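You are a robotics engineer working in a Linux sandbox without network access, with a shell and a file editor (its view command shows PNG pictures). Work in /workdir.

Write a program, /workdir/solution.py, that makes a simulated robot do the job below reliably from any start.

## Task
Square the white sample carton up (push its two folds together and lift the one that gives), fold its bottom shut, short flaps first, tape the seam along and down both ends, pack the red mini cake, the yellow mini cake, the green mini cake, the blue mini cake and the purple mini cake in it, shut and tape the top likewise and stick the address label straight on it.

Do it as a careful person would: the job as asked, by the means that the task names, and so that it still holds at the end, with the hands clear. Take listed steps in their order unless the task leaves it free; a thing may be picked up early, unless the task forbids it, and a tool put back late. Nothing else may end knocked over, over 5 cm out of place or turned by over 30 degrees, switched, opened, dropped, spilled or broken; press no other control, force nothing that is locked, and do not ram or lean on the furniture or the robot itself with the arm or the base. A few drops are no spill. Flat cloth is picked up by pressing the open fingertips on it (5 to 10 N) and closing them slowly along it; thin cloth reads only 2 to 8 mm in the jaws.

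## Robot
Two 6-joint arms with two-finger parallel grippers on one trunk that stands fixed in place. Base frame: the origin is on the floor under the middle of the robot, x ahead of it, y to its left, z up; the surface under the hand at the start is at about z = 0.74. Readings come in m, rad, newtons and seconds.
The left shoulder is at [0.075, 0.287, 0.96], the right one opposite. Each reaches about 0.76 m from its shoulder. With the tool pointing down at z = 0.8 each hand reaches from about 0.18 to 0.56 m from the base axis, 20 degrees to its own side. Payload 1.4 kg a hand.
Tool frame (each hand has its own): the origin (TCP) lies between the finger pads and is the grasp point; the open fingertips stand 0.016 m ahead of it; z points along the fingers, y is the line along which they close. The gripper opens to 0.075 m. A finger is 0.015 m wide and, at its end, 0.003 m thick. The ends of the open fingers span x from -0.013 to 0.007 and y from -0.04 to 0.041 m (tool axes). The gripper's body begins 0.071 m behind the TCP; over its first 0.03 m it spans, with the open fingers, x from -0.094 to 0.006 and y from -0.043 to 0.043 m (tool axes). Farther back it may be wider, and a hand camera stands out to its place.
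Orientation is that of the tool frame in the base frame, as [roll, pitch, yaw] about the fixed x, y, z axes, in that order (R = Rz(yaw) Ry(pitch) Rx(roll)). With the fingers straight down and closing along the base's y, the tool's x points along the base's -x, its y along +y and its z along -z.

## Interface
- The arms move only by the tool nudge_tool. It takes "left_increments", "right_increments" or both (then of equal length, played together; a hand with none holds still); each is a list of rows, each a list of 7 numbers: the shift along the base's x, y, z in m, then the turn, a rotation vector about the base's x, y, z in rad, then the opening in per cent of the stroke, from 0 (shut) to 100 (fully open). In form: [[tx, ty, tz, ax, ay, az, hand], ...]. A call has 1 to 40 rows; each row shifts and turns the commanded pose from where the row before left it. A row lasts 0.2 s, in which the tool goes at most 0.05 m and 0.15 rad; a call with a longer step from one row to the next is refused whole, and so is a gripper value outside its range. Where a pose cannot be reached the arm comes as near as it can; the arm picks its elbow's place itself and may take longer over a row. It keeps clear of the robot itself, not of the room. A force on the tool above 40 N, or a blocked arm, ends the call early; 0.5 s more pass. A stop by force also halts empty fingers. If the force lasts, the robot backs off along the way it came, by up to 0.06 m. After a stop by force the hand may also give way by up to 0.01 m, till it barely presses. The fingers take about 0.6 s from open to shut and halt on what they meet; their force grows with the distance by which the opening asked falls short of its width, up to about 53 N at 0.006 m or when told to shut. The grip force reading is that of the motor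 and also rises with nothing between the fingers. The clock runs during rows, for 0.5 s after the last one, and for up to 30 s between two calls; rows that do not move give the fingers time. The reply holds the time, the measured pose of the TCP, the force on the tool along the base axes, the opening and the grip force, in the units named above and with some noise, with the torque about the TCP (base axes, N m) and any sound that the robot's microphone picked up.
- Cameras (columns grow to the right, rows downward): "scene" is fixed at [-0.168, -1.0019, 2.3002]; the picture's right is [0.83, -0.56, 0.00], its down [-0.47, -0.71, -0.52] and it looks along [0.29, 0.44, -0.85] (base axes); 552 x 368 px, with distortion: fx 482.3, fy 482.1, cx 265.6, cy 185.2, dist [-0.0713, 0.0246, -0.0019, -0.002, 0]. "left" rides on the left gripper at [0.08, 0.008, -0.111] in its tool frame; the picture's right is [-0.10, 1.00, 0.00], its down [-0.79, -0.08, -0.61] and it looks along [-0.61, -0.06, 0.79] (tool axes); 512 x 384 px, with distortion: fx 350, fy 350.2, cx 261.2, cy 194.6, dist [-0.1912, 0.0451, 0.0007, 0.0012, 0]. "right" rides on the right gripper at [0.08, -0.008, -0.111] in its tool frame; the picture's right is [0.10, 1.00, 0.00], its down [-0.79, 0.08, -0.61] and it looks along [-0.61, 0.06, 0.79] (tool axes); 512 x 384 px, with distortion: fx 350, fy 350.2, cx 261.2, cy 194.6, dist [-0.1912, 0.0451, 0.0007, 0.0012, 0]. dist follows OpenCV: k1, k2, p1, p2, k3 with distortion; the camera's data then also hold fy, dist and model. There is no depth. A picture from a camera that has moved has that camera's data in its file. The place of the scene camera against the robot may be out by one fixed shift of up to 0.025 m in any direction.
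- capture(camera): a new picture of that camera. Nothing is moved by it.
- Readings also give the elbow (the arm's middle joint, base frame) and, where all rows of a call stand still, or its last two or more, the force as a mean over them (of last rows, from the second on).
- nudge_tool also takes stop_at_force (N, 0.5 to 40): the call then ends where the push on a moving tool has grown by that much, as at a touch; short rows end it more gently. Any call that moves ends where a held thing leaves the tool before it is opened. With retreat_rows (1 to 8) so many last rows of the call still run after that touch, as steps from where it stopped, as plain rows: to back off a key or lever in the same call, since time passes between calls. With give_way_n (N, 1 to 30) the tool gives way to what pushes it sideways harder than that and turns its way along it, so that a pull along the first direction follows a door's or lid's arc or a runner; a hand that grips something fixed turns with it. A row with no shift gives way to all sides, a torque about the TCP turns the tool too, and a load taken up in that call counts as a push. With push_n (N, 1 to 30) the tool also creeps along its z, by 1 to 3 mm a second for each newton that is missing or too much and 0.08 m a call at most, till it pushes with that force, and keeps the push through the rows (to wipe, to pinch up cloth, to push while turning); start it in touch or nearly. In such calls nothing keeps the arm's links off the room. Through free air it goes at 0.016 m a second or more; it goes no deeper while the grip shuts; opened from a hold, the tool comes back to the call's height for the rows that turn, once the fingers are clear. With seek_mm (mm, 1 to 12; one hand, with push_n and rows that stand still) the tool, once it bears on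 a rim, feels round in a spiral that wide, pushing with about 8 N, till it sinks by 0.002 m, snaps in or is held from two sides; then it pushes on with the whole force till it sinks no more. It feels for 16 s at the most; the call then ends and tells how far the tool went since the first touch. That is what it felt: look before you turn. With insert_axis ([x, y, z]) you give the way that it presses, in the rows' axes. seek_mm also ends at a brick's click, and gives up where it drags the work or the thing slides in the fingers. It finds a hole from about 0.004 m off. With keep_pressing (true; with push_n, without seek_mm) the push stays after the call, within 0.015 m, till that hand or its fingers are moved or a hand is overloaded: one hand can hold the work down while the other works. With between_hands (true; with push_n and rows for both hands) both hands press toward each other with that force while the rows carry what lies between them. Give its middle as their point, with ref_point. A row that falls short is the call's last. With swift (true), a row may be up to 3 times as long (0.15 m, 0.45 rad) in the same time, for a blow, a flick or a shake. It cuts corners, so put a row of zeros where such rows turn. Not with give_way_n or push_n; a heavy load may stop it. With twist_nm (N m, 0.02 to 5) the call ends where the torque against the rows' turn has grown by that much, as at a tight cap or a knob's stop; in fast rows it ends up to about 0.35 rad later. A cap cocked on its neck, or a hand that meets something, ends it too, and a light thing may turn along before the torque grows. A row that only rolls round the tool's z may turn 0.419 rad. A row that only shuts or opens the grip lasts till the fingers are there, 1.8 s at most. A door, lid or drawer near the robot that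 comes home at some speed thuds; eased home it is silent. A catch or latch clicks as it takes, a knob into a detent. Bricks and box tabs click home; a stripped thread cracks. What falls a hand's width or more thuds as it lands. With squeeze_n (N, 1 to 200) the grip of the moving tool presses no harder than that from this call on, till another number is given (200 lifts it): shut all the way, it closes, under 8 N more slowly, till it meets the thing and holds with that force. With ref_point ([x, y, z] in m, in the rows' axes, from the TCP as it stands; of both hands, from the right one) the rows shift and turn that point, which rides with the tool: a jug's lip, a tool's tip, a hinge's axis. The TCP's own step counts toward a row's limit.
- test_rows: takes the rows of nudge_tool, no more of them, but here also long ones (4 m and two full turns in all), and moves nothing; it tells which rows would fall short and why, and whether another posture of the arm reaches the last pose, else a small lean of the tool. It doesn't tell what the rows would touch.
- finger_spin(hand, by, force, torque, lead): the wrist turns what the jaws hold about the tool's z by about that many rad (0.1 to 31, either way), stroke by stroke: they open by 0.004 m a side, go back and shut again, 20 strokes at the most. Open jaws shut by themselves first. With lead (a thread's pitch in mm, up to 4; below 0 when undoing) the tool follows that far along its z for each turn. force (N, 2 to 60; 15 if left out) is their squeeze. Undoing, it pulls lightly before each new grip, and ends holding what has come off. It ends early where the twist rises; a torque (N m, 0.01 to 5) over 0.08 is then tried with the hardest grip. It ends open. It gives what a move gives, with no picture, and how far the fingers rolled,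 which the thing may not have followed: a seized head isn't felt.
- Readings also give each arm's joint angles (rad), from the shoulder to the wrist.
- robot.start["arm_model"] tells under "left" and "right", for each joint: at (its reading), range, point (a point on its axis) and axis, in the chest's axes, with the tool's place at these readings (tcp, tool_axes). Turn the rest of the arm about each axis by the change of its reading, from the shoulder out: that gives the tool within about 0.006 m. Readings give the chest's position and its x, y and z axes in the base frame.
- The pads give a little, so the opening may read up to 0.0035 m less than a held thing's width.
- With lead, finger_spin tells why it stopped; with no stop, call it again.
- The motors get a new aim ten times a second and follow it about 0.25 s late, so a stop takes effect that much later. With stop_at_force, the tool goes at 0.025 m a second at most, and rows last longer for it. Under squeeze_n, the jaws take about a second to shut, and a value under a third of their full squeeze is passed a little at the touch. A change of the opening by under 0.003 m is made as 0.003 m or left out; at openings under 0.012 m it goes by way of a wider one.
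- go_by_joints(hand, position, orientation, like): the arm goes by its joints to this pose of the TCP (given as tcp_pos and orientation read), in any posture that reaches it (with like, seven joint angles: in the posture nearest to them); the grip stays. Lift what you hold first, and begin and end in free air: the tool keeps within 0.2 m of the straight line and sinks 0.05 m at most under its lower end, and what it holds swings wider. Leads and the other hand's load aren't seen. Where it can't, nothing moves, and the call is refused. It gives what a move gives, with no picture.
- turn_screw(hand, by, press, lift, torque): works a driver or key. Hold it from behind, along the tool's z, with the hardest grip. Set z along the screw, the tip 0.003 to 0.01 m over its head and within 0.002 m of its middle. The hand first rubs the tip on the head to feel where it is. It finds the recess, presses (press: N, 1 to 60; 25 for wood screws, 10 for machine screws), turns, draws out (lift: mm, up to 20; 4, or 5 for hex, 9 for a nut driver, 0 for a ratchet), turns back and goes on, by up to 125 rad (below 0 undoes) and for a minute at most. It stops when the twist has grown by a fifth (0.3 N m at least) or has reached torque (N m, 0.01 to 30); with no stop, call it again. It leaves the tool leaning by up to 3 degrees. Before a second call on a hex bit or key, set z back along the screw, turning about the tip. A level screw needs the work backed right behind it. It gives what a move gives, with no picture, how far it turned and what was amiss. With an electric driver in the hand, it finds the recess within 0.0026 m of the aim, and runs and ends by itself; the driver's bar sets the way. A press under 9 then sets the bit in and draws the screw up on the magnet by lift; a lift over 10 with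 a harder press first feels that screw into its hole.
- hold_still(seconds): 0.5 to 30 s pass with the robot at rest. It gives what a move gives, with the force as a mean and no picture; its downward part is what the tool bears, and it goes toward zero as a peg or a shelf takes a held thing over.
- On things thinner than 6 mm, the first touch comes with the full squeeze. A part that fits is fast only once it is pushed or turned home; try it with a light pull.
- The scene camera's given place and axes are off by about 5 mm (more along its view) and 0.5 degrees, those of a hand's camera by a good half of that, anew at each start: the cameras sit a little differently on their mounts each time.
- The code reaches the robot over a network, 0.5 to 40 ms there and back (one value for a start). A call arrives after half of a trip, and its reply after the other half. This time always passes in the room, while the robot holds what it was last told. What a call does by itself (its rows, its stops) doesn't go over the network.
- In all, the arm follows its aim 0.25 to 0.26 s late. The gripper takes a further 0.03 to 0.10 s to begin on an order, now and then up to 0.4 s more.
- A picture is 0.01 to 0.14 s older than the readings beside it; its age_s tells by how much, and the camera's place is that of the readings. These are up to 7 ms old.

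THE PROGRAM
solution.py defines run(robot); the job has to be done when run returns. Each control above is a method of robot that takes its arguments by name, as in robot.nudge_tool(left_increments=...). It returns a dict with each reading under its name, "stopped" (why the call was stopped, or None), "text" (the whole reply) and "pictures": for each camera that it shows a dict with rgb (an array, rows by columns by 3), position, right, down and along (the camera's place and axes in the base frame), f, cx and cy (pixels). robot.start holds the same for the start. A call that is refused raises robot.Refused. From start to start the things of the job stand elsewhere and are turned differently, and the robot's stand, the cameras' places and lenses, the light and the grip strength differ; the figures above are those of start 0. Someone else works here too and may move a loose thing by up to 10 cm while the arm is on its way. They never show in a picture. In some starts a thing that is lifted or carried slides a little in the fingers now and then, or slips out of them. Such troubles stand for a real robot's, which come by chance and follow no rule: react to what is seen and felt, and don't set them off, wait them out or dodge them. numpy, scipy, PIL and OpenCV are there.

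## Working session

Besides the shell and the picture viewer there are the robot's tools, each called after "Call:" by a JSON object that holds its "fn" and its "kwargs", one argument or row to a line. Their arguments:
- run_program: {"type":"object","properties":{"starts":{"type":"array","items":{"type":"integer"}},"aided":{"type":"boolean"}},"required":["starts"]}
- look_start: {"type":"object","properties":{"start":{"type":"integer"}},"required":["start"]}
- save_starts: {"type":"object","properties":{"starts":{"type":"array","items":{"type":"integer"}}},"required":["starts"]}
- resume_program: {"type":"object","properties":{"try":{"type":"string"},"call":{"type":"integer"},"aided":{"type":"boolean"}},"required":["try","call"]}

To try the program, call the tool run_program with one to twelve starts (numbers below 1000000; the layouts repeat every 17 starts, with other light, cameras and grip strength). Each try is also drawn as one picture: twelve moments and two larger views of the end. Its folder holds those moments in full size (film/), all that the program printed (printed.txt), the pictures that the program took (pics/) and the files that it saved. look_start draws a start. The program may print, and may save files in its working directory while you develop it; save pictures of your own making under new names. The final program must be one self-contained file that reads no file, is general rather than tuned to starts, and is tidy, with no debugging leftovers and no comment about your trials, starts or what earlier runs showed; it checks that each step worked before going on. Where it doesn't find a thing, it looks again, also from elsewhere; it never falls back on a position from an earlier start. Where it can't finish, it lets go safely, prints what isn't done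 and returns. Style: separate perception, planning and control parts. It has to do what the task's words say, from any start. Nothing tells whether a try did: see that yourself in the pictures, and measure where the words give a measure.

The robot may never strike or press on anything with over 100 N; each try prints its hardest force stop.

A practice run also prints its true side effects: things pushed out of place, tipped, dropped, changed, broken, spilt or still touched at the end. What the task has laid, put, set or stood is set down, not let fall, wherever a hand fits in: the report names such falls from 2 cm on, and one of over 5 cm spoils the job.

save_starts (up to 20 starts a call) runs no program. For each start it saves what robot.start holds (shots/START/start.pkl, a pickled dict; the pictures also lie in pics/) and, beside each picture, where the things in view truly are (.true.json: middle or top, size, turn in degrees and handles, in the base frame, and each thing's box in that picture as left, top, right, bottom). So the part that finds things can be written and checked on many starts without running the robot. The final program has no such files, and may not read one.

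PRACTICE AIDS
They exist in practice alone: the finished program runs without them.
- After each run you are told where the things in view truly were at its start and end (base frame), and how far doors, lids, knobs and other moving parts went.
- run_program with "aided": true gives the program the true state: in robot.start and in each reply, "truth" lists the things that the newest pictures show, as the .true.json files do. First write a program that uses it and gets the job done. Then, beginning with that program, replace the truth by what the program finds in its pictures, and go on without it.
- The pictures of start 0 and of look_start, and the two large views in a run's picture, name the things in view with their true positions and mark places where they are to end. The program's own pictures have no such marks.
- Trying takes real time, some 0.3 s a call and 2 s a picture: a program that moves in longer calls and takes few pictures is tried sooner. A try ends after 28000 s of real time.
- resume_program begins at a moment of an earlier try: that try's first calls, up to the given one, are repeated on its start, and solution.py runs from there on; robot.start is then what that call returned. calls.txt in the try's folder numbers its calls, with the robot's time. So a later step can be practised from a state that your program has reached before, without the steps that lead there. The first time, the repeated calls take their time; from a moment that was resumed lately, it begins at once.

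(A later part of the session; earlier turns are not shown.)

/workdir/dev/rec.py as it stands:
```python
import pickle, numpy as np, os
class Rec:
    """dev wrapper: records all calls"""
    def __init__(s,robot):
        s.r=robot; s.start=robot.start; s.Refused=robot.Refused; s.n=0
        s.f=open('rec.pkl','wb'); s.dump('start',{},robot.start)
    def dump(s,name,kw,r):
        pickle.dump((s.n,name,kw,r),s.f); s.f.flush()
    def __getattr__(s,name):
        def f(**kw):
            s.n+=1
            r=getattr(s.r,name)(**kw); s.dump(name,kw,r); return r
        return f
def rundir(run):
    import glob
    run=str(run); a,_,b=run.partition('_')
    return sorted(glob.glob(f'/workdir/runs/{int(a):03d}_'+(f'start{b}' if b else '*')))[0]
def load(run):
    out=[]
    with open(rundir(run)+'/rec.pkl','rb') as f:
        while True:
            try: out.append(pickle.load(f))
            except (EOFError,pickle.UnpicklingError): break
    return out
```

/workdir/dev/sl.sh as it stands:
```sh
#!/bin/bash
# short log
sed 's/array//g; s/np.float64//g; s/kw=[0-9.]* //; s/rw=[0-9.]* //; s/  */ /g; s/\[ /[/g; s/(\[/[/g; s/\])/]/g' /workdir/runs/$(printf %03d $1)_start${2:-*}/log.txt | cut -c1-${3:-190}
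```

```bash
cd /workdir/dev && for f in exp4 exp5 exp6 exp9 exp10 exp14 exp15 exp16 survey; do echo "### $f"; cat $f.py; done; cat ../sl.sh; cat mont.py
```

```text
### exp4
from lab import *
def run(robot):
    r,arms,_=restore(robot,'6_3','survey')
    c=r.truth['carton']; u=heading(c['yaw']*DEG); v=cross(EZ,u); o=vec(*c['centre'][:2],TABLE_Z)
    P=lambda a,b,z: o+a*u+b*v+z*EZ
    def hand(h,tilt,at,x):
        z=-EZ*np.cos(tilt)+SIDE[h]*u*np.sin(tilt)
        return placed(frame(z,x=x),TIP,at)
    L=lambda a,z,t: hand('left',t*DEG,P(a,0,z),-v)
    R=lambda a,z,t: hand('right',t*DEG,P(a,0,z),-v)
    arms.swing({'left':[arms.model['left'].joints_for(L(-.135,.07,30))],'right':[arms.model['right'].joints_for(R(.305,.07,10))]},opening={'left':0,'right':0})
    def show(tag):
        log(tag,r.state(),*[((tip(f(h))-o)@np.c_[u,v,EZ]*1000).round(1) for h in SIDE for f in (arms.where,)],[round(np.arcsin(arms.where(h)[:3,2]@u)/DEG) for h in SIDE],arms.pushing('left').round(1),arms.pushing('right').round(1))
    tl=32
    arms.follow({'left':[Step(L(-.130,0,tl),-2*EZ)],'right':[Step(R(.303,0,25),-2*EZ)]}); arms.look('scene'); show('down')
    arms.look('left')
    for tr,z in ((25,.005),(25,.007),(25,.009),(25,.011),(5,.009),(5,.011),(5,0)):
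      try:
        arms.go('right',R(.303,z,tr)); arms.settle({'right':R(.298,z,tr)},.0007,4); A=arms.aimed('right'); show(('at',tr,z))
        for F in (3,12,25):
            arms.follow({'left':[Step(L(-.125,0,tl),F*u-2*EZ)],'right':[Step(shifted(A,.008*-u),-F*u)]},speed=.03); show((tl,tr,F))
        for dz in (.007,.02):
            arms.follow({'right':[Step(shifted(A,.008*-u+dz*EZ),-F*u)]},speed=.03); show(('lift',dz))
        arms.look('right')
        if r.now.get('left wall',{}).get('now',0)>4 or r.now.get('right wall',{}).get('now',0)>4: break
        arms.follow({'right':[Step(shifted(A,.008*-u),-F*u)]})
        arms.follow({'left':[Step(L(-.125,0,tl),-2*EZ)],'right':[A]})
      except Failure as e: log(e)
    save('up',arms)
### exp5
from lab import *
def run(robot):
    r,arms,_=restore(robot,'12_3','up')
    u=heading(-90*DEG); v=cross(EZ,u); o=vec(.374,-.226,TABLE_Z)
    P=lambda a,b,z: o+a*u+b*v+z*EZ
    def hand(h,tilt,at,x):
        z=-EZ*np.cos(tilt)+SIDE[h]*u*np.sin(tilt)
        return placed(frame(z,x=x),TIP,at)
    L=lambda a,z,t: hand('left',t*DEG,P(a,0,z),-v)
    R=lambda a,z,t: hand('right',t*DEG,P(a,0,z),-v)
    def show(tag):
        log(tag,r.state(),*[((tip(f(h))-o)@np.c_[u,v,EZ]*1000).round(1) for h in SIDE for f in (arms.where,)],arms.pushing('right').round(1))
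    arms.look('scene'); show('start')
    def arc(th,F,tilt=15):
        t=th*DEG; arms.go('right',Step(R(.123+.172*np.cos(t),.003+.172*np.sin(t),tilt),F*unit(-EZ-.15*u)),speed=.05); show((th,F))
    arc(112,8,25)
    arms.go('left',L(-.15,.03,32),L(-.22,.12,32),L(-.35,.15,32))
    arms.look('scene')
    for top,hold in ((128,.5),(128,20),(145,.5)):
        for th in np.arange(116,top+1,4): arc(th,6)
        arc(top,6); arms.rest(hold); show('held')
        for th in np.arange(top-4,101,-4): arc(th,2)
        arc(104,6)
    save('over',arms)
    for th in (100,95,90,85,80,75,70,65,60): arc(th,0,25)
    arms.go('right',shifted(arms.aimed('right'),.03*EZ)); arms.rest(1); show('free'); arms.rest(20); show('20s')
    arms.look('scene')
    save('free',arms)
### exp6
from lab import *
def grasp(phi,at=(-.188,.032,-.007)): return pose(at,frame(vec(np.sin(phi),0,-np.cos(phi)),x=EX))
def upright(p,s,lean):
    h=np.cos(lean)*s+np.sin(lean)*EZ
    return pose(p,frame(cross(EZ,s),x=-h))
def run(robot):
    r,arms,_=restore(robot,'6_3','survey'); views=[]
    g=r.truth['red tape gun']; G=pose(g['centre'],rz(g['yaw']*DEG))@pose((.1415,-.0505,0))
    H=grasp(25*DEG); T=G@H; com=tf(inv(H),(-.125,.045,0)); m=arms.model['right']
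    def show(tag):
        W=arms.where('right')@inv(H); g=r.now.get('red tape gun',{})
        log(tag,r.n,'pred',tf(W,(-.1415,.0505,0)),'true',g.get('centre'),g.get('yaw'),g.get('tilt'),g.get('handles'),'predh',tf(W,(-.235,.032,0)),'w',arms.width('right'),arms.pushing('right',com).round(1),arms.force('right'),arms.reading['right_torque'])
    arms.swing({'right':[m.joints_for(shifted(T,.09*EZ))]},opening={'right':.05}); arms.look('scene')
    arms.go('right',T); arms.settle({'right':T}); show('at'); views.append(arms.look('right'))
    arms.grip('right',0,5); show('shut')
    for z in (.02,.05,.08): arms.go('right',shifted(T,z*EZ),speed=.05); show(z)
    arms.go('right',shifted(T,.06*EZ),speed=.05); show(z)
    arms.look('scene'); views.append(arms.look('right')); show('seen')
    save('held',arms)
    m.load=(.35,com)
    U=upright(vec(.46,-.42,.83),EY,75*DEG)@H
    arms.go('right',shifted(T,.14*EZ)); show('up')
    arms.swing({'right':[m.joints_for(U)]},speed=.12,turn=.4); arms.look('scene'); show('upright')
    shot(arms,'left',vec(.42,-.05,1.02),vec(.44,-.42,.95),views); show('seen')
    shot(arms,'left',vec(.22,-.1,1.05),vec(.44,-.42,.95),views)
    save('upright',arms)
### exp9
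from exp6 import *
def run(robot):
    r,arms,_=restore(robot,'14_3','over')
    u=heading(-90*DEG); v=cross(EZ,u); o=vec(.374,-.226,TABLE_Z)
    P=lambda a,b,z: o+a*u+b*v+z*EZ
    def hand(h,tilt,at,x):
        z=-EZ*np.cos(tilt)+SIDE[h]*u*np.sin(tilt)
        return placed(frame(z,x=x),TIP,at)
    L=lambda a,z,t: hand('left',t*DEG,P(a,0,z),-v)
    R=lambda a,z,t: hand('right',t*DEG,P(a,0,z),-v)
    arms.go('right',*[R(.123+.172*np.cos(t),.003+.172*np.sin(t),25) for t in np.radians([100,95,90,85,80,75])],speed=.05)
    arms.go('right',R(.24,.18,0)); arms.look('scene'); log(r.state())
    save('square',arms)
    g=r.truth['red tape gun']; G=pose(g['centre'],rz(g['yaw']*DEG))@pose((.1415,-.0505,0)); log(g)
    H=grasp(25*DEG); T=G@H; com=tf(inv(H),(-.125,.045,0)); m=arms.model['right']; RP=inv(H)[:3,3]
    def show(tag):
        W=arms.where('right')@inv(H); g=r.now.get('red tape gun',{})
        log(tag,r.state(),'roller',W[:3,3],'err',tf(W,(-.1415,.0505,0))-g.get('centre',np.nan),'push',arms.pushing('right',RP).round(1),[k for k in r.now if 'tape' in k and 'gun' not in k])
    arms.go('right',R(.3,.18,0))
    arms.swing({'right':[m.joints_for(shifted(T,.14*EZ))]},opening={'right':.05})
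    arms.go('right',T); arms.settle({'right':T})
    arms.grip('right',0,5); m.load=(.42,com)
    arms.go('right',shifted(T,.07*EZ),speed=.05)
    arms.go('left',L(-.16,.1,32),L(-.128,.085,32)); arms.look('scene')
    save('held',arms)
    def S(x,y,F=(0,0,0)): return Step(pose((x,y,.828),rz(70*DEG))@H,F,RP)
    y=r.truth['carton']['centre'][1]-.1235-.012
    arms.go('right',S(.36,y-.03)); show('near'); arms.look('scene')
    arms.go('right',S(.36,y),speed=.03); show('touch')
    arms.go('right',S(.36,y,7*EY)); arms.rest(1); show('press')
    for x in (.38,.40,.42,.45): arms.go('right',S(x,y,7*EY),speed=.03); show(x)
    arms.look('scene'); save('laid',arms)
    arms.go('right',S(x,y),S(x+.02,y-.02),speed=.03); show('off')
    arms.look('scene')
### exp10
from lab2 import *
def carry(arms,r,carton,centre,yaw,tip_by,squeeze=9,tilts=range(-28,35,4),lift=.02):
    T0=carton.T; u=T0[:3,0]*np.sign(-T0[1,0]); u=unit(u*vec(1,1,0)); c0=T0[:3,3]; y0=azimuth(u); c1=vec(*centre,0)
    def box(t,lift):
        R=rz((yaw-y0)*t)@expm(-u*t*tip_by)@T0[:3,:3]; c=c0+(c1-c0)*t
        low=min((b.T[:3,3]-c0)@(R@T0[:3,:3].T)[2]-np.abs((R@T0[:3,:3].T@b.T[:3,:3])[2])@b.half for b in carton.blocks())
        c[2]=TABLE_Z-low+lift
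        return pose(c,R)
    boxes=[T0]+[box(t,lift) for t in np.linspace(0,1,10)]+[box(1,-.002)]
    touching=[Carton(B,carton.flaps).blocks() for B in boxes]
    plan={}
    for h in SIDE:
        n=SIDE[h]*u; manners=[(b,s) for b in range(-35,50,5) for s in (1,-1)]
        def grip(b,s,tilt):
            d=np.cos(b*DEG)*cross(EZ,u)-np.sin(b*DEG)*EZ
            return inv(T0)@placed(frame(n,x=-s*d)@ry(-tilt*DEG),TIP,c0-n*.126)
        G=np.array([[grip(*m,t) for t in tilts] for m in manners])
        k,idx,m=roomiest(np.array([arms.merits(h,B@G,STROKE,('carton',),t) for B,t in zip(boxes,touching)]),2)
        plan[h]=[B@G[k,i] for B,i in zip(boxes,idx)]
        log(h,manners[k],[tilts[i] for i in idx],round(m,2),why(arms,h,plan[h],STROKE,('carton',),touching))
    inward=lambda h,B: B[:3,:3]@T0[:3,:3].T@u*SIDE[h]
    S=lambda h,k,F,out=0: Step(shifted(plan[h][k],-out*inward(h,boxes[k])),F*inward(h,boxes[k]))
    for h in SIDE: arms.travel(h,S(h,0,0,.025).T,STROKE)
    arms.follow({h:[S(h,0,0,.002),S(h,0,squeeze)] for h in SIDE},speed=.05); log('squeezed',cstate(r),[arms.pushing(h).round(1) for h in SIDE])
    for part in (range(1,6),range(6,11),[11]):
        arms.follow({h:[S(h,B,squeeze) for B in part] for h in SIDE},speed=.08,turn=.4); arms.look('scene'); log(cstate(r),'plan',boxes[part[-1]][:3,3],boxes[part[-1]][:3,2].round(2),[arms.pushing(h).round(1) for h in SIDE])
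    arms.follow({h:[S(h,-1,0),S(h,-1,0,.025)] for h in SIDE},speed=.05)
    arms.look('scene'); log('free',cstate(r))
def run(robot):
    r,arms,_=mover(robot,'20_3','square'); arms.look('scene')
    c=arms.things['carton']=true_carton(r); log(cstate(r))
    carry(arms,r,c,(.385,-.19),-110*DEG,0,tilts=range(-44,50,4),lift=0)
    c=arms.things['carton']=true_carton(r); keep('turned',arms)
    if c.T[1,0]<-.95: c=arms.things['carton']=Carton(pose((.385,-.19,.8285),rz(-20*DEG)@c.T[:3,:3]),c.flaps)
    carry(arms,r,c,(.39,-.18),-108*DEG,PI/2)
    arms.things['carton']=upended(true_carton(r))
    keep('stood',arms)
### exp14
from lab2 import *
KEY=(1,1,1)
def stand_up(arms,r,c,place,yawe,foot,h='right'):
    u=unit(c.T[:3,0]*vec(1,1,0))*np.sign(-c.T[1,0]); yaw=azimuth(u)
    lying=lambda yaw: np.c_[heading(yaw),EZ,-heading(yaw+PI/2)]
    corner=vec(0,-.0885,-foot); apex=np.arctan2(foot+.05,.175)
    p0=vec(*c.T[:2,3],.8285)+lying(yaw)@corner; p1=vec(*place,.74)-heading(yawe+PI/2)*.0885
    th=np.r_[np.linspace(0,apex,5),np.linspace(apex,PI/2,5)[1:]]; t=np.minimum(1,th/apex)
    B=[placed(lying(yaw+(yawe-yaw)*k)@rx(-a),corner,p0+(p1-p0)*k) for a,k in zip(th,t)]
    es=np.arange(0,125,5)*DEG; manners=[(s,p,f) for s in (-.04,0,.04) for p in range(-45,46,15) for f in (1,-1)]
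    G=np.array([pose((CARD/2,s,.065),frame(vec(0,np.sin(p*DEG),-np.cos(p*DEG)),y=f*EX)) for s,p,f in manners]); M=[]
    for b,a in zip(B,th):
        c=Carton(b); F=np.array([c.flap(KEY,a-e) for e in es])
        lead=np.interp(a,[0,apex,PI/2],[0,18*DEG,-25*DEG]); ok=(es-a>=lead-1e-6)&(es-a<=(30 if a==0 else 45)*DEG+1e-6)
        m=np.full((len(G),len(es)),-1.); m[:,ok]=arms.merits(h,F[None,ok]@G[:,None],.02,('carton',),c.blocks((KEY,))); M.append(m)
    k,idx,m=roomiest(np.array(M),6); log(m,manners[k],es[idx]/DEG)
    P=[Carton(b).flap(KEY,a-es[i])@G[k] for b,a,i in zip(B,th,idx)]
    def show(tag):
        arms.look('scene'); c=true_carton(r); log(tag,cstate(r),'theta %.0f'%(np.arcsin(abs(c.T[2,2]))/DEG),'tcp',(tf(inv(c.flap((-1,1,-1))),arms.where(h)[:3,3])*1000).round(),arms.width(h),arms.pushing(h).round(1))
    at=pose((Carton(B[0]).flap(KEY,0)@G[k])[:3,3],P[0][:3,:3])
    arms.travel(h,at@pose((0,0,-.065)),.05); arms.go(h,at,speed=.06); arms.settle({h:at}); show('at')
    arms.go(h,Step(moved(at,.5*difference(at,P[0])),opening=.02),Step(P[0],opening=0),rest=3,speed=.05); show('shut')
    for j in range(1,len(P)):
        arms.go(h,shifted(P[j],-.004*EZ*(j>=4)),speed=.06); show((j,round(th[j]/DEG),B[j][:3,3]))
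    keep('down',arms)
    arms.grip(h,.05); show('open'); arms.go(h,P[-1]@pose((0,0,-.06)),speed=.06); show('free')
def run(robot):
    r,arms,_=mover(robot,'20_3','square'); arms.look('scene')
    c=arms.things['carton']=true_carton(r); log(cstate(r))
    stand_up(arms,r,c,(.40,-.26),-PI/2,.132)
    arms.things['carton']=upended(true_carton(r))
    keep('stood',arms)
### exp15
from lab2 import *
def fold_plan(arms,c,axis,angles,inside=False,rho=.055):
    sides={'left':-1,'right':1} if axis==0 else {'left':1,'right':-1}
    pt=lambda h,a,up=0: tf(c.flap((1,axis,sides[h]),a*DEG),(-.003 if inside else CARD+.003,0,rho))+up*EZ
    mine=[(1,axis,s) for s in (1,-1)]; poses={};merits={}
    for h in SIDE:
        P=poses[h]=poses_at([pt(h,a) for a in angles],ATTITUDES)
        n=[c.flap((1,axis,sides[h]),a*DEG)[:3,0]*(1 if inside else -1) for a in (0,angles[-1])]
        facing=np.minimum(ATTITUDES[:,:,2]@n[0]+.4,ATTITUDES[:,:,2]@n[1]+.2)
        merits[h]=np.minimum(arms.merits(h,P,0,('carton',),c.blocks(mine)).min(0),facing)
    k,m=best_pair(arms,poses,merits,{h:0 for h in SIDE}); log('fold',m,[(merits[h][k[h]],ATTITUDES[k[h]][:,2],ATTITUDES[k[h]][:,0]) for h in SIDE])
    return lambda h,a,up=0: placed(ATTITUDES[k[h]],TIP,pt(h,a,up))
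def run(robot):
    r,arms,_=mover(robot,'29_3','stood'); arms.look('scene')
    c=arms.things['carton']=upended(true_carton(r)); log(cstate(r))
    def show(tag,look=False):
        if look: arms.look('scene')
        log(tag,cstate(r),[arms.pushing(h).round(1) for h in SIDE])
    def sweep(S,a,b,speed=.06): return arms.follow({h:[S(h,x) for x in np.linspace(a,b,5)] for h in SIDE},speed=speed)
    S=fold_plan(arms,c,1,(25,0,-40),True,.065)
    for h in ('right','left'): arms.travel(h,S(h,28,.04),0)
    sweep(S,28,10); show('in',1)
    for a in (-5,-20,-35): sweep(S,a+15,a); show(a)
    sweep(S,-35,10); arms.follow({h:[S(h,10,.04)] for h in SIDE}); show('spread',1)
    c=arms.things['carton']=upended(true_carton(r)); keep('spread',arms)
    S=fold_plan(arms,c,0,(-20,30,70,130))
    for h in ('right','left'): arms.travel(h,S(h,-30),0)
    show('near',1)
    now=-15
    for top in (45,90,125):
        for a in np.arange(max(0,top-45),top+1,15):
            sweep(S,now,a); now=a; show(a)
            if arms.pushing('left')@arms.pushing('left')>100: return
        show('top',1)
        now=max(-15,top-80); sweep(S,top,now,.08); show('back')
        arms.rest(3); show('3s',1); keep('short%d'%top,arms)
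### exp16
from exp15 import *
def fold(arms,r,c,axis,S,angles,F=4):
    sides={'left':-1,'right':1} if axis==0 else {'left':1,'right':-1}
    R=lambda h,a: c.flap((1,axis,sides[h]),a*DEG)[:3,:3]
    f={h:vec(-F,0,0) for h in SIDE}
    for a,b in zip(angles,angles[1:]):
        arms.follow({h:[Step(S(h,x),R(h,x)@f[h]) for x in np.linspace(a,b,4)[1:]] for h in SIDE},speed=.07)
        loc={h:tf(inv(c.hinge(1,axis,sides[h])),tip(arms.where(h))) for h in SIDE}
        for h in SIDE:
            f[h]=np.clip(R(h,b).T@arms.pushing(h),(-16,-2,-3),(0,2,3))
        log(b,cstate(r),[(round(np.arctan2(-p[0],p[2])/DEG),round(1000*np.hypot(p[0],p[2])),round(1000*p[1])) for p in loc.values()],[x.round(1) for x in f.values()])
def run(robot):
    r,arms,_=mover(robot,'31_3','spread'); arms.look('scene')
    c=arms.things['carton']=upended(true_carton(r)); log(cstate(r))
    def show(tag,look=False):
        if look: arms.look('scene')
        log(tag,cstate(r),[arms.pushing(h).round(1) for h in SIDE])
    def sweep(S,a,b,speed=.06): return arms.follow({h:[S(h,x) for x in np.linspace(a,b,5)] for h in SIDE},speed=speed)
    S=fold_plan(arms,c,0,(-20,30,70,130),rho=.06)
    for h in ('right','left'): arms.travel(h,S(h,-30),0)
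    sweep(S,-30,-5)
    fold(arms,r,c,0,S,(-5,15,35,55,75,90,105,105)); show('top',1)
    sweep(S,105,40); show('back',1)
    fold(arms,r,c,0,S,(40,80,105,120,130,130)); show('top',1)
    sweep(S,130,50); show('back',1); arms.rest(10); show('10s'); keep('short',arms)
### survey
from control import *
SURVEY = {
    "left": [(-0.4, -0.4, 2.1, 1.3, 1.3, -1.6), (0.8, 0.1, 2.1, 1.1, 2.4, -1.0), (0.6, 0.3, 1.4, 1.2, 1.8, -0.8),
             (0.6, 0.1, 1.6, 1.0, 1.6, 0.4), (0.4, -0.4, 2.3, 0.4, 1.2, 1.7), (0.2, 0.0, 2.2, 0.3, 0.8, 1.4),
             (0.2, 0.4, 1.7, 1.3, 0.8, 1.6), (0.0, 0.0, 1.5, 1.4, 1.57, 0.0)],
    "right": [(0.7, -0.1, 2.2, 0.5, 2.4, -0.9), (0.0, -0.2, 2.2, 0.7, 2.3, -1.8), (-0.8, 0.4, 1.4, 1.3, 1.6, -1.1),
              (-0.8, 0.0, 2.1, 0.9, 0.9, 1.4), (-0.3, 0.0, 1.7, 1.3, 1.8, 1.6), (0.4, 0.2, 1.3, 1.4, 1.5, 1.5),
              (0.2, 0.3, 1.9, 0.8, 0.8, 1.8), (0.0, -0.1, 1.5, 1.3, 1.57, 0.0)]}
PARK = {"left": vec(-0.5, -0.3, 1.7, 1.3, 1.57, 0), "right": vec(-0.7, -0.3, 1.7, 1.3, 1.57, 0)}
def survey(arms):
    views=[]
    arms.swing({h:[PARK[h]] for h in SIDE})
    for hand in SIDE:
        for q in SURVEY[hand]:
            arms.jump(hand,vec(*q)); arms.rest(); views.append(arms.look(hand))
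        arms.jump(hand,PARK[hand])
    return views
import sys,glob,cv2,numpy as np
# usage: mont.py run pattern cols scale [first last]
from rec import rundir; run=rundir(sys.argv[1])
fs=sorted(glob.glob(run+'/'+sys.argv[2]+'.png')); cols=int(sys.argv[3]); sc=float(sys.argv[4])
if len(sys.argv)>5: fs=fs[int(sys.argv[5]):(int(sys.argv[6]) if len(sys.argv)>6 else None)]
ims=[]
for f in fs:
    im=cv2.imread(f); im=cv2.resize(im,None,fx=sc,fy=sc,interpolation=cv2.INTER_AREA if sc<1 else cv2.INTER_CUBIC)
    cv2.putText(im,f.split('/')[-1][:-4],(3,14),0,0.5,(0,255,255),1); ims.append(im)
H=max(i.shape[0] for i in ims);W=max(i.shape[1] for i in ims)
ims=[np.pad(i,((0,H-i.shape[0]),(0,W-i.shape[1]),(0,0))) for i in ims]
while len(ims)%cols: ims.append(np.zeros_like(ims[0]))
cv2.imwrite('/workdir/tmp/m.png',np.vstack([np.hstack(ims[i:i+cols]) for i in range(0,len(ims),cols)]))
print(len(fs))cat: ../sl.sh: No such file or directory
```

```bash
cd /workdir
cat dev/views.py dev/rec.py dev/sl.sh; cat runs/032_start3/log.txt | cut -c1-260; cd dev; python mont.py 32_3 'pics/*scene' 3 1
```

```text
from geometry import *


# =====================================================================================
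# Perception: pictures and self-calibration
# =====================================================================================
class View:
    """A picture together with the place of its camera."""

    def __init__(self, picture, hand=None, joints=None, model=None):
        self.rgb = picture["rgb"]
        self.K = np.array([[picture["f"], 0, picture["cx"]], [0, picture.get("fy", picture["f"]), picture["cy"]], [0, 0, 1]])
        self.dist = np.array(picture.get("dist", np.zeros(5)), float)
        self.hand, self.joints = hand, joints
        self.T = pose(picture["position"], frame(picture["along"], x=picture["right"]))
        if hand:
            self.in_tool = inv(forward(hand, joints)) @ self.T
            self.sag = model.sag(joints)
            self.T = self.pose_under(model)

    def pose_under(self, model):
        return model.true_pose(self.joints, self.sag) @ self.in_tool @ model.mount

    @property
    def eye(self):
        return self.T[:3, 3]

    def project(self, points):
        """Pixels of points; those behind or far beside the camera land outside the picture."""
        c = tf(inv(self.T), points)
        depth = np.maximum(c[..., 2], 1e-6)
        x, y = c[..., 0] / depth, c[..., 1] / depth
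        r2 = x * x + y * y
        k1, k2, p1, p2, _ = self.dist
        k = 1 + k1 * r2 + k2 * r2 * r2
        uv = np.stack([self.K[0, 0] * (x * k + 2 * p1 * x * y + p2 * (r2 + 2 * x * x)) + self.K[0, 2],
                       self.K[1, 1] * (y * k + p1 * (r2 + 2 * y * y) + 2 * p2 * x * y) + self.K[1, 2]], -1)
        return np.where((r2 > 2)[..., None], -1000.0, uv)

    def shows(self, uv, border=3):
        height, width = self.rgb.shape[:2]
        return (uv[..., 0] > border) & (uv[..., 0] < width - 1 - border) & (uv[..., 1] > border) & (uv[..., 1] < height - 1 - border)

    def directions(self, uv):
        """Undistorted image-plane coordinates of pixels."""
        return cv2.undistortPointsIter(np.asarray(uv, float).reshape(-1, 1, 2), self.K, self.dist, None, None,
                                       (3, 20, 1e-6)).reshape(-1, 2)

    def rays(self, uv):
        xy = self.directions(uv)
        return np.c_[xy, np.ones(len(xy))] @ self.T[:3, :3].T

    def at_height(self, uv, z):
        rays = self.rays(uv)
        return self.eye + rays * ((z - self.eye[2]) / rays[:, 2])[:, None]

    def sample(self, image, uv):
        """Image values at pixels given as an array of shape (rows, columns, 2)."""
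        uv = uv.astype(np.float32)
        return cv2.remap(image, uv[..., 0], uv[..., 1], cv2.INTER_LINEAR)

    def not_dark(self):
        """Pixels well clear of the black gripper and of the picture's border."""
        value = cv2.blur(self.rgb.max(2), (3, 3))
        mask = np.pad((value > 0.45 * np.percentile(value, 80))[1:-1, 1:-1], 1)
        return cv2.erode(mask.astype(np.uint8), np.ones((9, 9), np.uint8))


def plane_grid(T, x_range, y_range, step):
    """Points of a rectangle in the xy plane of pose T; rows run along x, columns along y."""
    X, Y = np.meshgrid(np.arange(*x_range, step), np.arange(*y_range, step), indexing="ij")
    return tf(T, np.stack([X, Y, 0 * X], -1))


def table_features(view):
    """Specks and grain of the table top, found in the picture as it would look from straight above."""
    grid = plane_grid(pose((0, 0, TABLE_Z + 0.005)), (0.15, 0.9), (-0.85, 0.45), 0.001)
    uv = view.project(grid)
    near = np.linalg.norm(grid - view.eye, axis=-1) < min(0.68, 2.1 * (view.eye[2] - TABLE_Z))
    weight = ((view.sample(view.not_dark().astype(np.float32), uv) > 0.99) & near).astype(np.float32)
    grey = view.sample(np.log(cv2.cvtColor(view.rgb, cv2.COLOR_RGB2GRAY).astype(np.float32) + 10), uv)

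    def smooth(sigma):
        return cv2.GaussianBlur(grey * weight, (0, 0), sigma) / (cv2.GaussianBlur(weight, (0, 0), sigma) + 1e-6)

    texture = (128 + 110 * np.tanh((smooth(1) - smooth(8)) * weight / 0.08)).astype(np.uint8)
    sift = cv2.SIFT_create(contrastThreshold=0.02, edgeThreshold=8)
    found = sift.detect(texture, cv2.erode(weight.astype(np.uint8), np.ones((9, 9), np.uint8)))
    spots = sorted({(round(k.pt[0], 2), round(k.pt[1], 2)) for k in found if k.size < 12})
    if len(spots) < 20:
        return None
    keys, descriptors = sift.compute(texture, [cv2.KeyPoint(x, y, 7, 0) for x, y in spots])
    points = grid[0, 0] + 0.001 * np.array([(k.pt[1], k.pt[0], 0) for k in keys])
    pixels = view.project(points)
    colour = view.sample(cv2.blur(view.rgb, (7, 7)).astype(np.float32), pixels[:, None])[:, 0] + 1
    return dict(points=points.astype(np.float32), xy=view.directions(pixels), descriptors=descriptors,
                warmth=np.log(colour[:, 0] / colour[:, 2]))


def match_features(a, b):
    """Index pairs of the features that two views share."""
    cost = (a["descriptors"] ** 2).sum(1)[:, None] + (b["descriptors"] ** 2).sum(1) - 2 * a["descriptors"] @ b["descriptors"].T
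    for k in (0, 1):
        cost[np.abs(a["points"][:, k, None] - b["points"][:, k]) > 0.08] = 1e9
    i, j = np.arange(len(cost)), cost.argmin(1)
    best, mutual = cost[i, j], cost.argmin(0)[j] == i
    cost[i, j] = 1e9
    keep = mutual & (best < 0.64 * cost.min(1)) & (best < 1e8)
    i, j = i[keep], j[keep]
    if len(i) >= 10:
        _, inliers = cv2.findHomography(a["points"][i, :2] * 1000, b["points"][j, :2] * 1000, cv2.RANSAC, 4.0)
        if inliers is not None and inliers.sum() >= 10:
            return i[inliers.ravel() > 0], j[inliers.ravel() > 0]
    return i[:0], j[:0]


def feature_tracks(views):
    """Observations (view, point, direction) of points seen more than once, their rough places, and which are wood."""
    features = {k: f for k, f in enumerate(map(table_features, views)) if f}
    offsets = dict(zip(features, np.cumsum([0] + [len(f["xy"]) for f in features.values()])))
    links = [np.stack([offsets[a] + i, offsets[b] + j]) for a in features for b in features if a < b
             for i, j in [match_features(features[a], features[b])]]
    links = np.concatenate(links, 1)
    seen_in = np.concatenate([np.full(len(f["xy"]), k) for k, f in features.items()])
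    xy, places, warmth = (np.concatenate([f[name] for f in features.values()]) for name in ("xy", "points", "warmth"))
    _, label = connected_components(coo_matrix((np.ones(links.shape[1]), links), shape=(len(xy),) * 2), directed=False)
    count, view_count = np.bincount(label), np.bincount(np.unique(label * 100 + seen_in) // 100)
    keep = (count[label] >= 2) & (view_count[label] == count[label])
    seen_in, xy, places, warmth = seen_in[keep], xy[keep], places[keep], warmth[keep]
    point = np.unique(label[keep], return_inverse=True)[1]
    wood = np.zeros(len(point))
    for hand in SIDE:
        own = np.array([v.hand == hand for v in views])[seen_in]
        if own.sum() < 200:
            raise Failure("the %s camera shows too little of the table" % hand)
        low, high = np.percentile(warmth[own], (3, 90))
        wood[own] = np.abs(warmth[own] - np.median(warmth[own & (warmth > (low + high) / 2)])) < 0.12
    count = np.bincount(point)
    places = np.stack([np.bincount(point, places[:, k]) / count for k in range(3)], 1)
    return seen_in, point, xy, places, np.bincount(point, wood) / count > 0.7


def skew(v):
    zero = 0 * v[:, 0]
    return np.array([[zero, -v[:, 2], v[:, 1]], [v[:, 2], zero, -v[:, 0]], [-v[:, 1], v[:, 0], zero]]).transpose(2, 0, 1)


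def summed(index, values, size):
    total = np.zeros(size + values.shape[1:])
    np.add.at(total, index, values)
    return total


def calibrate(views, tracks=None):
    """Bundle adjustment of both arms' errors from views of the table. Returns the models and the misfit (px)."""
    seen_in, point, xy, places, wood = tracks or feature_tracks(views)
    n, m = len(views), len(places)
    spread = np.tile(ArmModel.SPREAD, 2)
    slack = np.tile(np.r_[[0.0003] * 3, [0.0012] * 3], n)

    def models_of(errors):
        return {hand: ArmModel(hand, errors[18 * k:18 * k + 18]) for k, hand in enumerate(SIDE)}

    def cameras(errors):
        models = models_of(errors)
        return [v.pose_under(models[v.hand]) for v in views]

    def tool_offsets(errors):
        models = models_of(errors)
        return np.concatenate([models[v.hand].true_pose(v.joints, v.sag)[:3, 3] - forward(v.hand, v.joints)[:3, 3]
                               for v in views]) / 0.012

    errors, play = np.zeros(36), np.zeros(6 * n)
    for step in range(18):
        ideal, offsets = cameras(errors), tool_offsets(errors)
        if step % 6 == 0:
            nearby = [errors + e for e in np.eye(36) * 1e-5]
            by_error = np.array([np.concatenate([difference(A, B) for A, B in zip(ideal, cameras(e))]) for e in nearby]).T / 1e-5
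            by_all = np.c_[by_error, np.eye(6 * n)]
            by_offset = np.c_[np.array([tool_offsets(e) - offsets for e in nearby]).T / 1e-5, np.zeros((3 * n, 6 * n))]
        T = np.array([moved(A, d) for A, d in zip(ideal, play.reshape(n, 6))])[seen_in]
        ray = places[point] - T[:, :3, 3]
        local = np.einsum("nji,nj->ni", T[:, :3, :3], ray)
        residual = (local[:, :2] / local[:, 2:] - xy) * 350
        by_point = np.zeros((len(ray), 2, 3))
        by_point[:, 0, 0] = by_point[:, 1, 1] = 350 / local[:, 2]
        by_point[:, :, 2] = -350 * local[:, :2] / local[:, 2:] ** 2
        by_point = by_point @ T[:, :3, :3].transpose(0, 2, 1)
        J = np.concatenate([-by_point, by_point @ skew(ray), by_point, residual[:, :, None]], 2)
        misfit = np.linalg.norm(residual, axis=1)
        N = J.transpose(0, 2, 1) @ J / (0.8 ** 2 * (1 + (misfit / max(0.6, 20 * 0.6 ** step)) ** 2))[:, None, None]
        per_view, per_point = summed(seen_in, N[:, :6], (n,)), summed(point, N[:, 6:9], (m,))
        height = places[:, 2] - TABLE_Z
        flatness = np.where(wood, 1 / (0.001 ** 2 * (1 + (height / max(0.0015, 0.03 * 0.65 ** step)) ** 2)), 1 / 0.03 ** 2)
        per_point[:, 2, 8] += flatness
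        per_point[:, 2, 9] += flatness * height
        V = np.linalg.inv(per_point[:, :, 6:9] + 100 * np.eye(3))
        W = summed((seen_in, point), N[:, :6, 6:9], (n, m)).transpose(0, 2, 1, 3).reshape(6 * n, m, 3)
        Y = np.einsum("anj,njk->ank", W, V).reshape(6 * n, -1)
        A = -Y @ W.reshape(6 * n, -1).T
        for k in range(n):
            A[6 * k:6 * k + 6, 6 * k:6 * k + 6] += per_view[k, :, :6]
        gradient = per_view[:, :, 9].ravel() - Y @ per_point[:, :, 9].ravel()
        prior = 1 / np.r_[spread, slack] ** 2
        change = -np.linalg.solve(by_all.T @ A @ by_all + by_offset.T @ by_offset + np.diag(prior),
                                  by_all.T @ gradient + by_offset.T @ offsets + prior * np.r_[errors, play])
        errors, play = errors + change[:36], play + change[36:]
        places = places - np.einsum("njk,nk->nj", V, per_point[:, :, 9] + np.einsum("anj,a->nj", W, by_all @ change))
    models = models_of(errors)
    for view, d in zip(views, play.reshape(n, 6)):
        view.T = moved(view.pose_under(models[view.hand]), d)
    return models, float(np.median(misfit))
import pickle, numpy as np, os
class Rec:
    """dev wrapper: records all calls"""
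    def __init__(s,robot):
        s.r=robot; s.start=robot.start; s.Refused=robot.Refused; s.n=0
        s.f=open('rec.pkl','wb'); s.dump('start',{},robot.start)
    def dump(s,name,kw,r):
        pickle.dump((s.n,name,kw,r),s.f); s.f.flush()
    def __getattr__(s,name):
        def f(**kw):
            s.n+=1
            r=getattr(s.r,name)(**kw); s.dump(name,kw,r); return r
        return f
def rundir(run):
    import glob
    run=str(run); a,_,b=run.partition('_')
    return sorted(glob.glob(f'/workdir/runs/{int(a):03d}_'+(f'start{b}' if b else '*')))[0]
def load(run):
    out=[]
    with open(rundir(run)+'/rec.pkl','rb') as f:
        while True:
            try: out.append(pickle.load(f))
            except (EOFError,pickle.UnpicklingError): break
    return out
#!/bin/bash
# short log
sed 's/array//g; s/np.float64//g; s/kw=[0-9.]* //; s/rw=[0-9.]* //; s/  */ /g; s/\[ /[/g; s/(\[/[/g; s/\])/]/g' /workdir/runs/$(printf %03d $1)_start${2:-*}/log.txt | cut -c1-${3:-190}
[180] kbf=-1.8 ktf=0.4 kw=94.1 fbf=-4.7 lbf=-0.2 lw=85.9 rbf=-0.6 rw=85.9 c=[ 0.381 -0.245  0.876] yaw -85 z=[ 0. -0. -1.]
fold 0.3618341665008522 [(np.float64(0.2951778929684524), array([ 0.321, -0.557, -0.766]), array([-0.383,  0.663, -0.643])), (np.float64(0.3713848423555452), array([ 0.296,  0.171, -0.94 ]), array([-0.526, -0.792, -0.31 ]))]
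15 [184] kbf=-1.8 kw=94.2 fbf=-4.7 lbf=14.2 lw=85.8 rbf=17.7 rw=85.8 c=[ 0.378 -0.241  0.877] yaw -85 z=[ 0.   -0.01 -1.  ] [(8, 63, -3), (10, 52, -2)] [array([-4.4,  0. , -0.4]), array([-2.9, -0.9,  3. ])]
35 [185] kbf=-2.5 kw=99.7 fbf=-4.6 lbf=17.6 ltf=1.2 lw=80.3 rbf=26.5 rw=80.3 c=[ 0.374 -0.245  0.876] yaw -87 z=[-0.01  0.   -1.  ] [(18, 46, -5), (21, 57, -4)] [array([-5.5,  0.6,  0.9]), array([-4.1, -0.4,  3. ])]
55 [186] kbf=-7.1 kw=99.7 fbf=-5.2 lbf=38.4 ltf=1.2 lw=80.3 rbf=45.1 rw=80.3 c=[ 0.374 -0.245  0.876] yaw -87 z=[-0.01  0.   -1.  ] [(43, 47, -2), (43, 55, -2)] [array([-7.3,  0.3,  2.5]), array([-5.1, -0. ,  3. ])]
75 [187] kbf=-10.2 kw=97.7 fbf=-7.4 lbf=53.6 ltf=1.2 lw=82.3 rbf=60.6 rw=82.3 c=[ 0.377 -0.248  0.876] yaw -86 z=[-0.01  0.   -1.  ] [(59, 50, -3), (59, 53, 0)] [array([-10.5,  -0.4,   3. ]), array([-7.6,  0.7,  3. ])]
90 [188] kbf=-8.5 kw=94.6 fbf=-7.3 lbf=70.2 ltf=1.2 lw=85.4 rbf=72.3 rw=85.4 c=[ 0.382 -0.251  0.876] yaw -85 z=[-0.01  0.   -1.  ] [(76, 53, -8), (72, 49, 3)] [array([-12.6,  -0.6,   3. ]), array([-11.1,   1.8,   3. ])]
105 [189] kbf=-1.4 kw=89.0 fbf=-4.6 lbf=143.8 ltf=1.2 lw=91.0 rbf=118.5 rw=91.0 c=[ 0.376 -0.24   0.876] yaw -83 z=[ 0.  0. -1.] [(144, 62, 5), (114, 60, -7)] [array([-6.8,  1. , -0.5]), array([-3.2, -0.1,  2.3])]
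105 [190] kbf=-1.4 kw=89.6 fbf=-4.6 lbf=144.3 ltf=1.2 lw=90.4 rbf=113.9 rw=90.4 c=[ 0.375 -0.238  0.876] yaw -83 z=[ 0.  0. -1.] [(143, 61, 8), (108, 64, -7)] [array([-1. ,  1.6, -2.6]), array([ 0. , -1.1,  0.7])]
top [191] kbf=-1.4 kw=89.6 fbf=-4.6 lbf=144.3 ltf=1.2 lw=90.4 rbf=113.9 rw=90.4 c=[ 0.375 -0.238  0.876] yaw -83 z=[ 0.  0. -1.] [array([-1.9,  2.6, -0.3]), array([-1.2,  1.2,  1.8])]
back [193] kbf=-1.4 kw=89.9 fbf=-4.6 lbf=79.0 ltf=1.2 lw=90.1 rbf=62.8 rw=90.1 c=[ 0.377 -0.239  0.876] yaw -83 z=[ 0.  0. -1.] [array([-0.8,  1.4,  1.3]), array([-0.9,  0.7,  3. ])]
80 [194] kbf=-1.4 kw=89.9 fbf=-4.6 lbf=92.5 ltf=1.2 lw=90.1 rbf=82.0 rw=90.1 c=[ 0.377 -0.239  0.876] yaw -83 z=[ 0.  0. -1.] [(89, 45, 6), (81, 60, -9)] [array([-2.8, -0.6,  1. ]), array([-1.1,  0.1,  0.2])]
105 [195] kbf=-1.4 kw=90.3 fbf=-4.6 lbf=106.4 ltf=1.2 lw=89.7 rbf=99.9 rw=89.7 c=[ 0.381 -0.241  0.876] yaw -82 z=[ 0.  0. -1.] [(103, 58, 0), (98, 57, -4)] [array([-2.3, -0.5,  1. ]), array([-2.3,  0.8,  0.8])]
120 [196] kbf=-1.4 kw=91.4 fbf=-4.6 lbf=122.3 ltf=1.2 lw=88.6 rbf=116.1 rw=88.6 c=[ 0.383 -0.241  0.876] yaw -81 z=[-0.  0. -1.] [(119, 61, -2), (113, 58, 0)] [array([-1.6,  0. , -0.1]), array([-2.9,  1. ,  1.4])]
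130 [197] kw=91.4 fbf=-4.6 lbf=129.6 ltf=1.2 lw=88.6 rbf=126.3 rw=88.6 c=[ 0.383 -0.241  0.876] yaw -81 z=[ 0. -0. -1.] [(126, 64, -2), (122, 59, 4)] [array([-1.1,  0.6, -1.8]), array([-3. ,  0.5,  1.3])]
130 [198] kw=91.4 fbf=-4.6 lbf=128.7 ltf=1.2 lw=88.6 rbf=127.3 rw=88.6 c=[ 0.383 -0.241  0.876] yaw -81 z=[ 0. -0. -1.] [(125, 62, -1), (124, 61, 3)] [array([-0.9,  0.9, -2.9]), array([-2.4, -0.3,  0.5])]
top [199] kw=91.4 fbf=-4.6 lbf=128.7 ltf=1.2 lw=88.6 rbf=127.3 rw=88.6 c=[ 0.383 -0.241  0.876] yaw -81 z=[ 0. -0. -1.] [array([-1.2,  2.7,  1.1]), array([-0.2, -1.1, -2.2])]
back [201] kbf=-1.4 kw=91.4 fbf=-4.6 lbf=79.0 ltf=1.2 lw=88.6 rbf=70.2 rw=88.6 c=[ 0.383 -0.242  0.876] yaw -81 z=[-0.  0. -1.] [array([-0.6,  1.2,  1.6]), array([-1.1,  0.3,  4.1])]
10s [202] kbf=-1.4 kw=91.4 fbf=-4.6 lbf=79.0 ltf=1.2 lw=88.6 rbf=70.2 rw=88.6 c=[ 0.383 -0.242  0.876] yaw -81 z=[-0.  0. -1.] [array([-0.7,  1.3,  1.6]), array([-1.1,  0.3,  3.8])]
ck short 202
6
```

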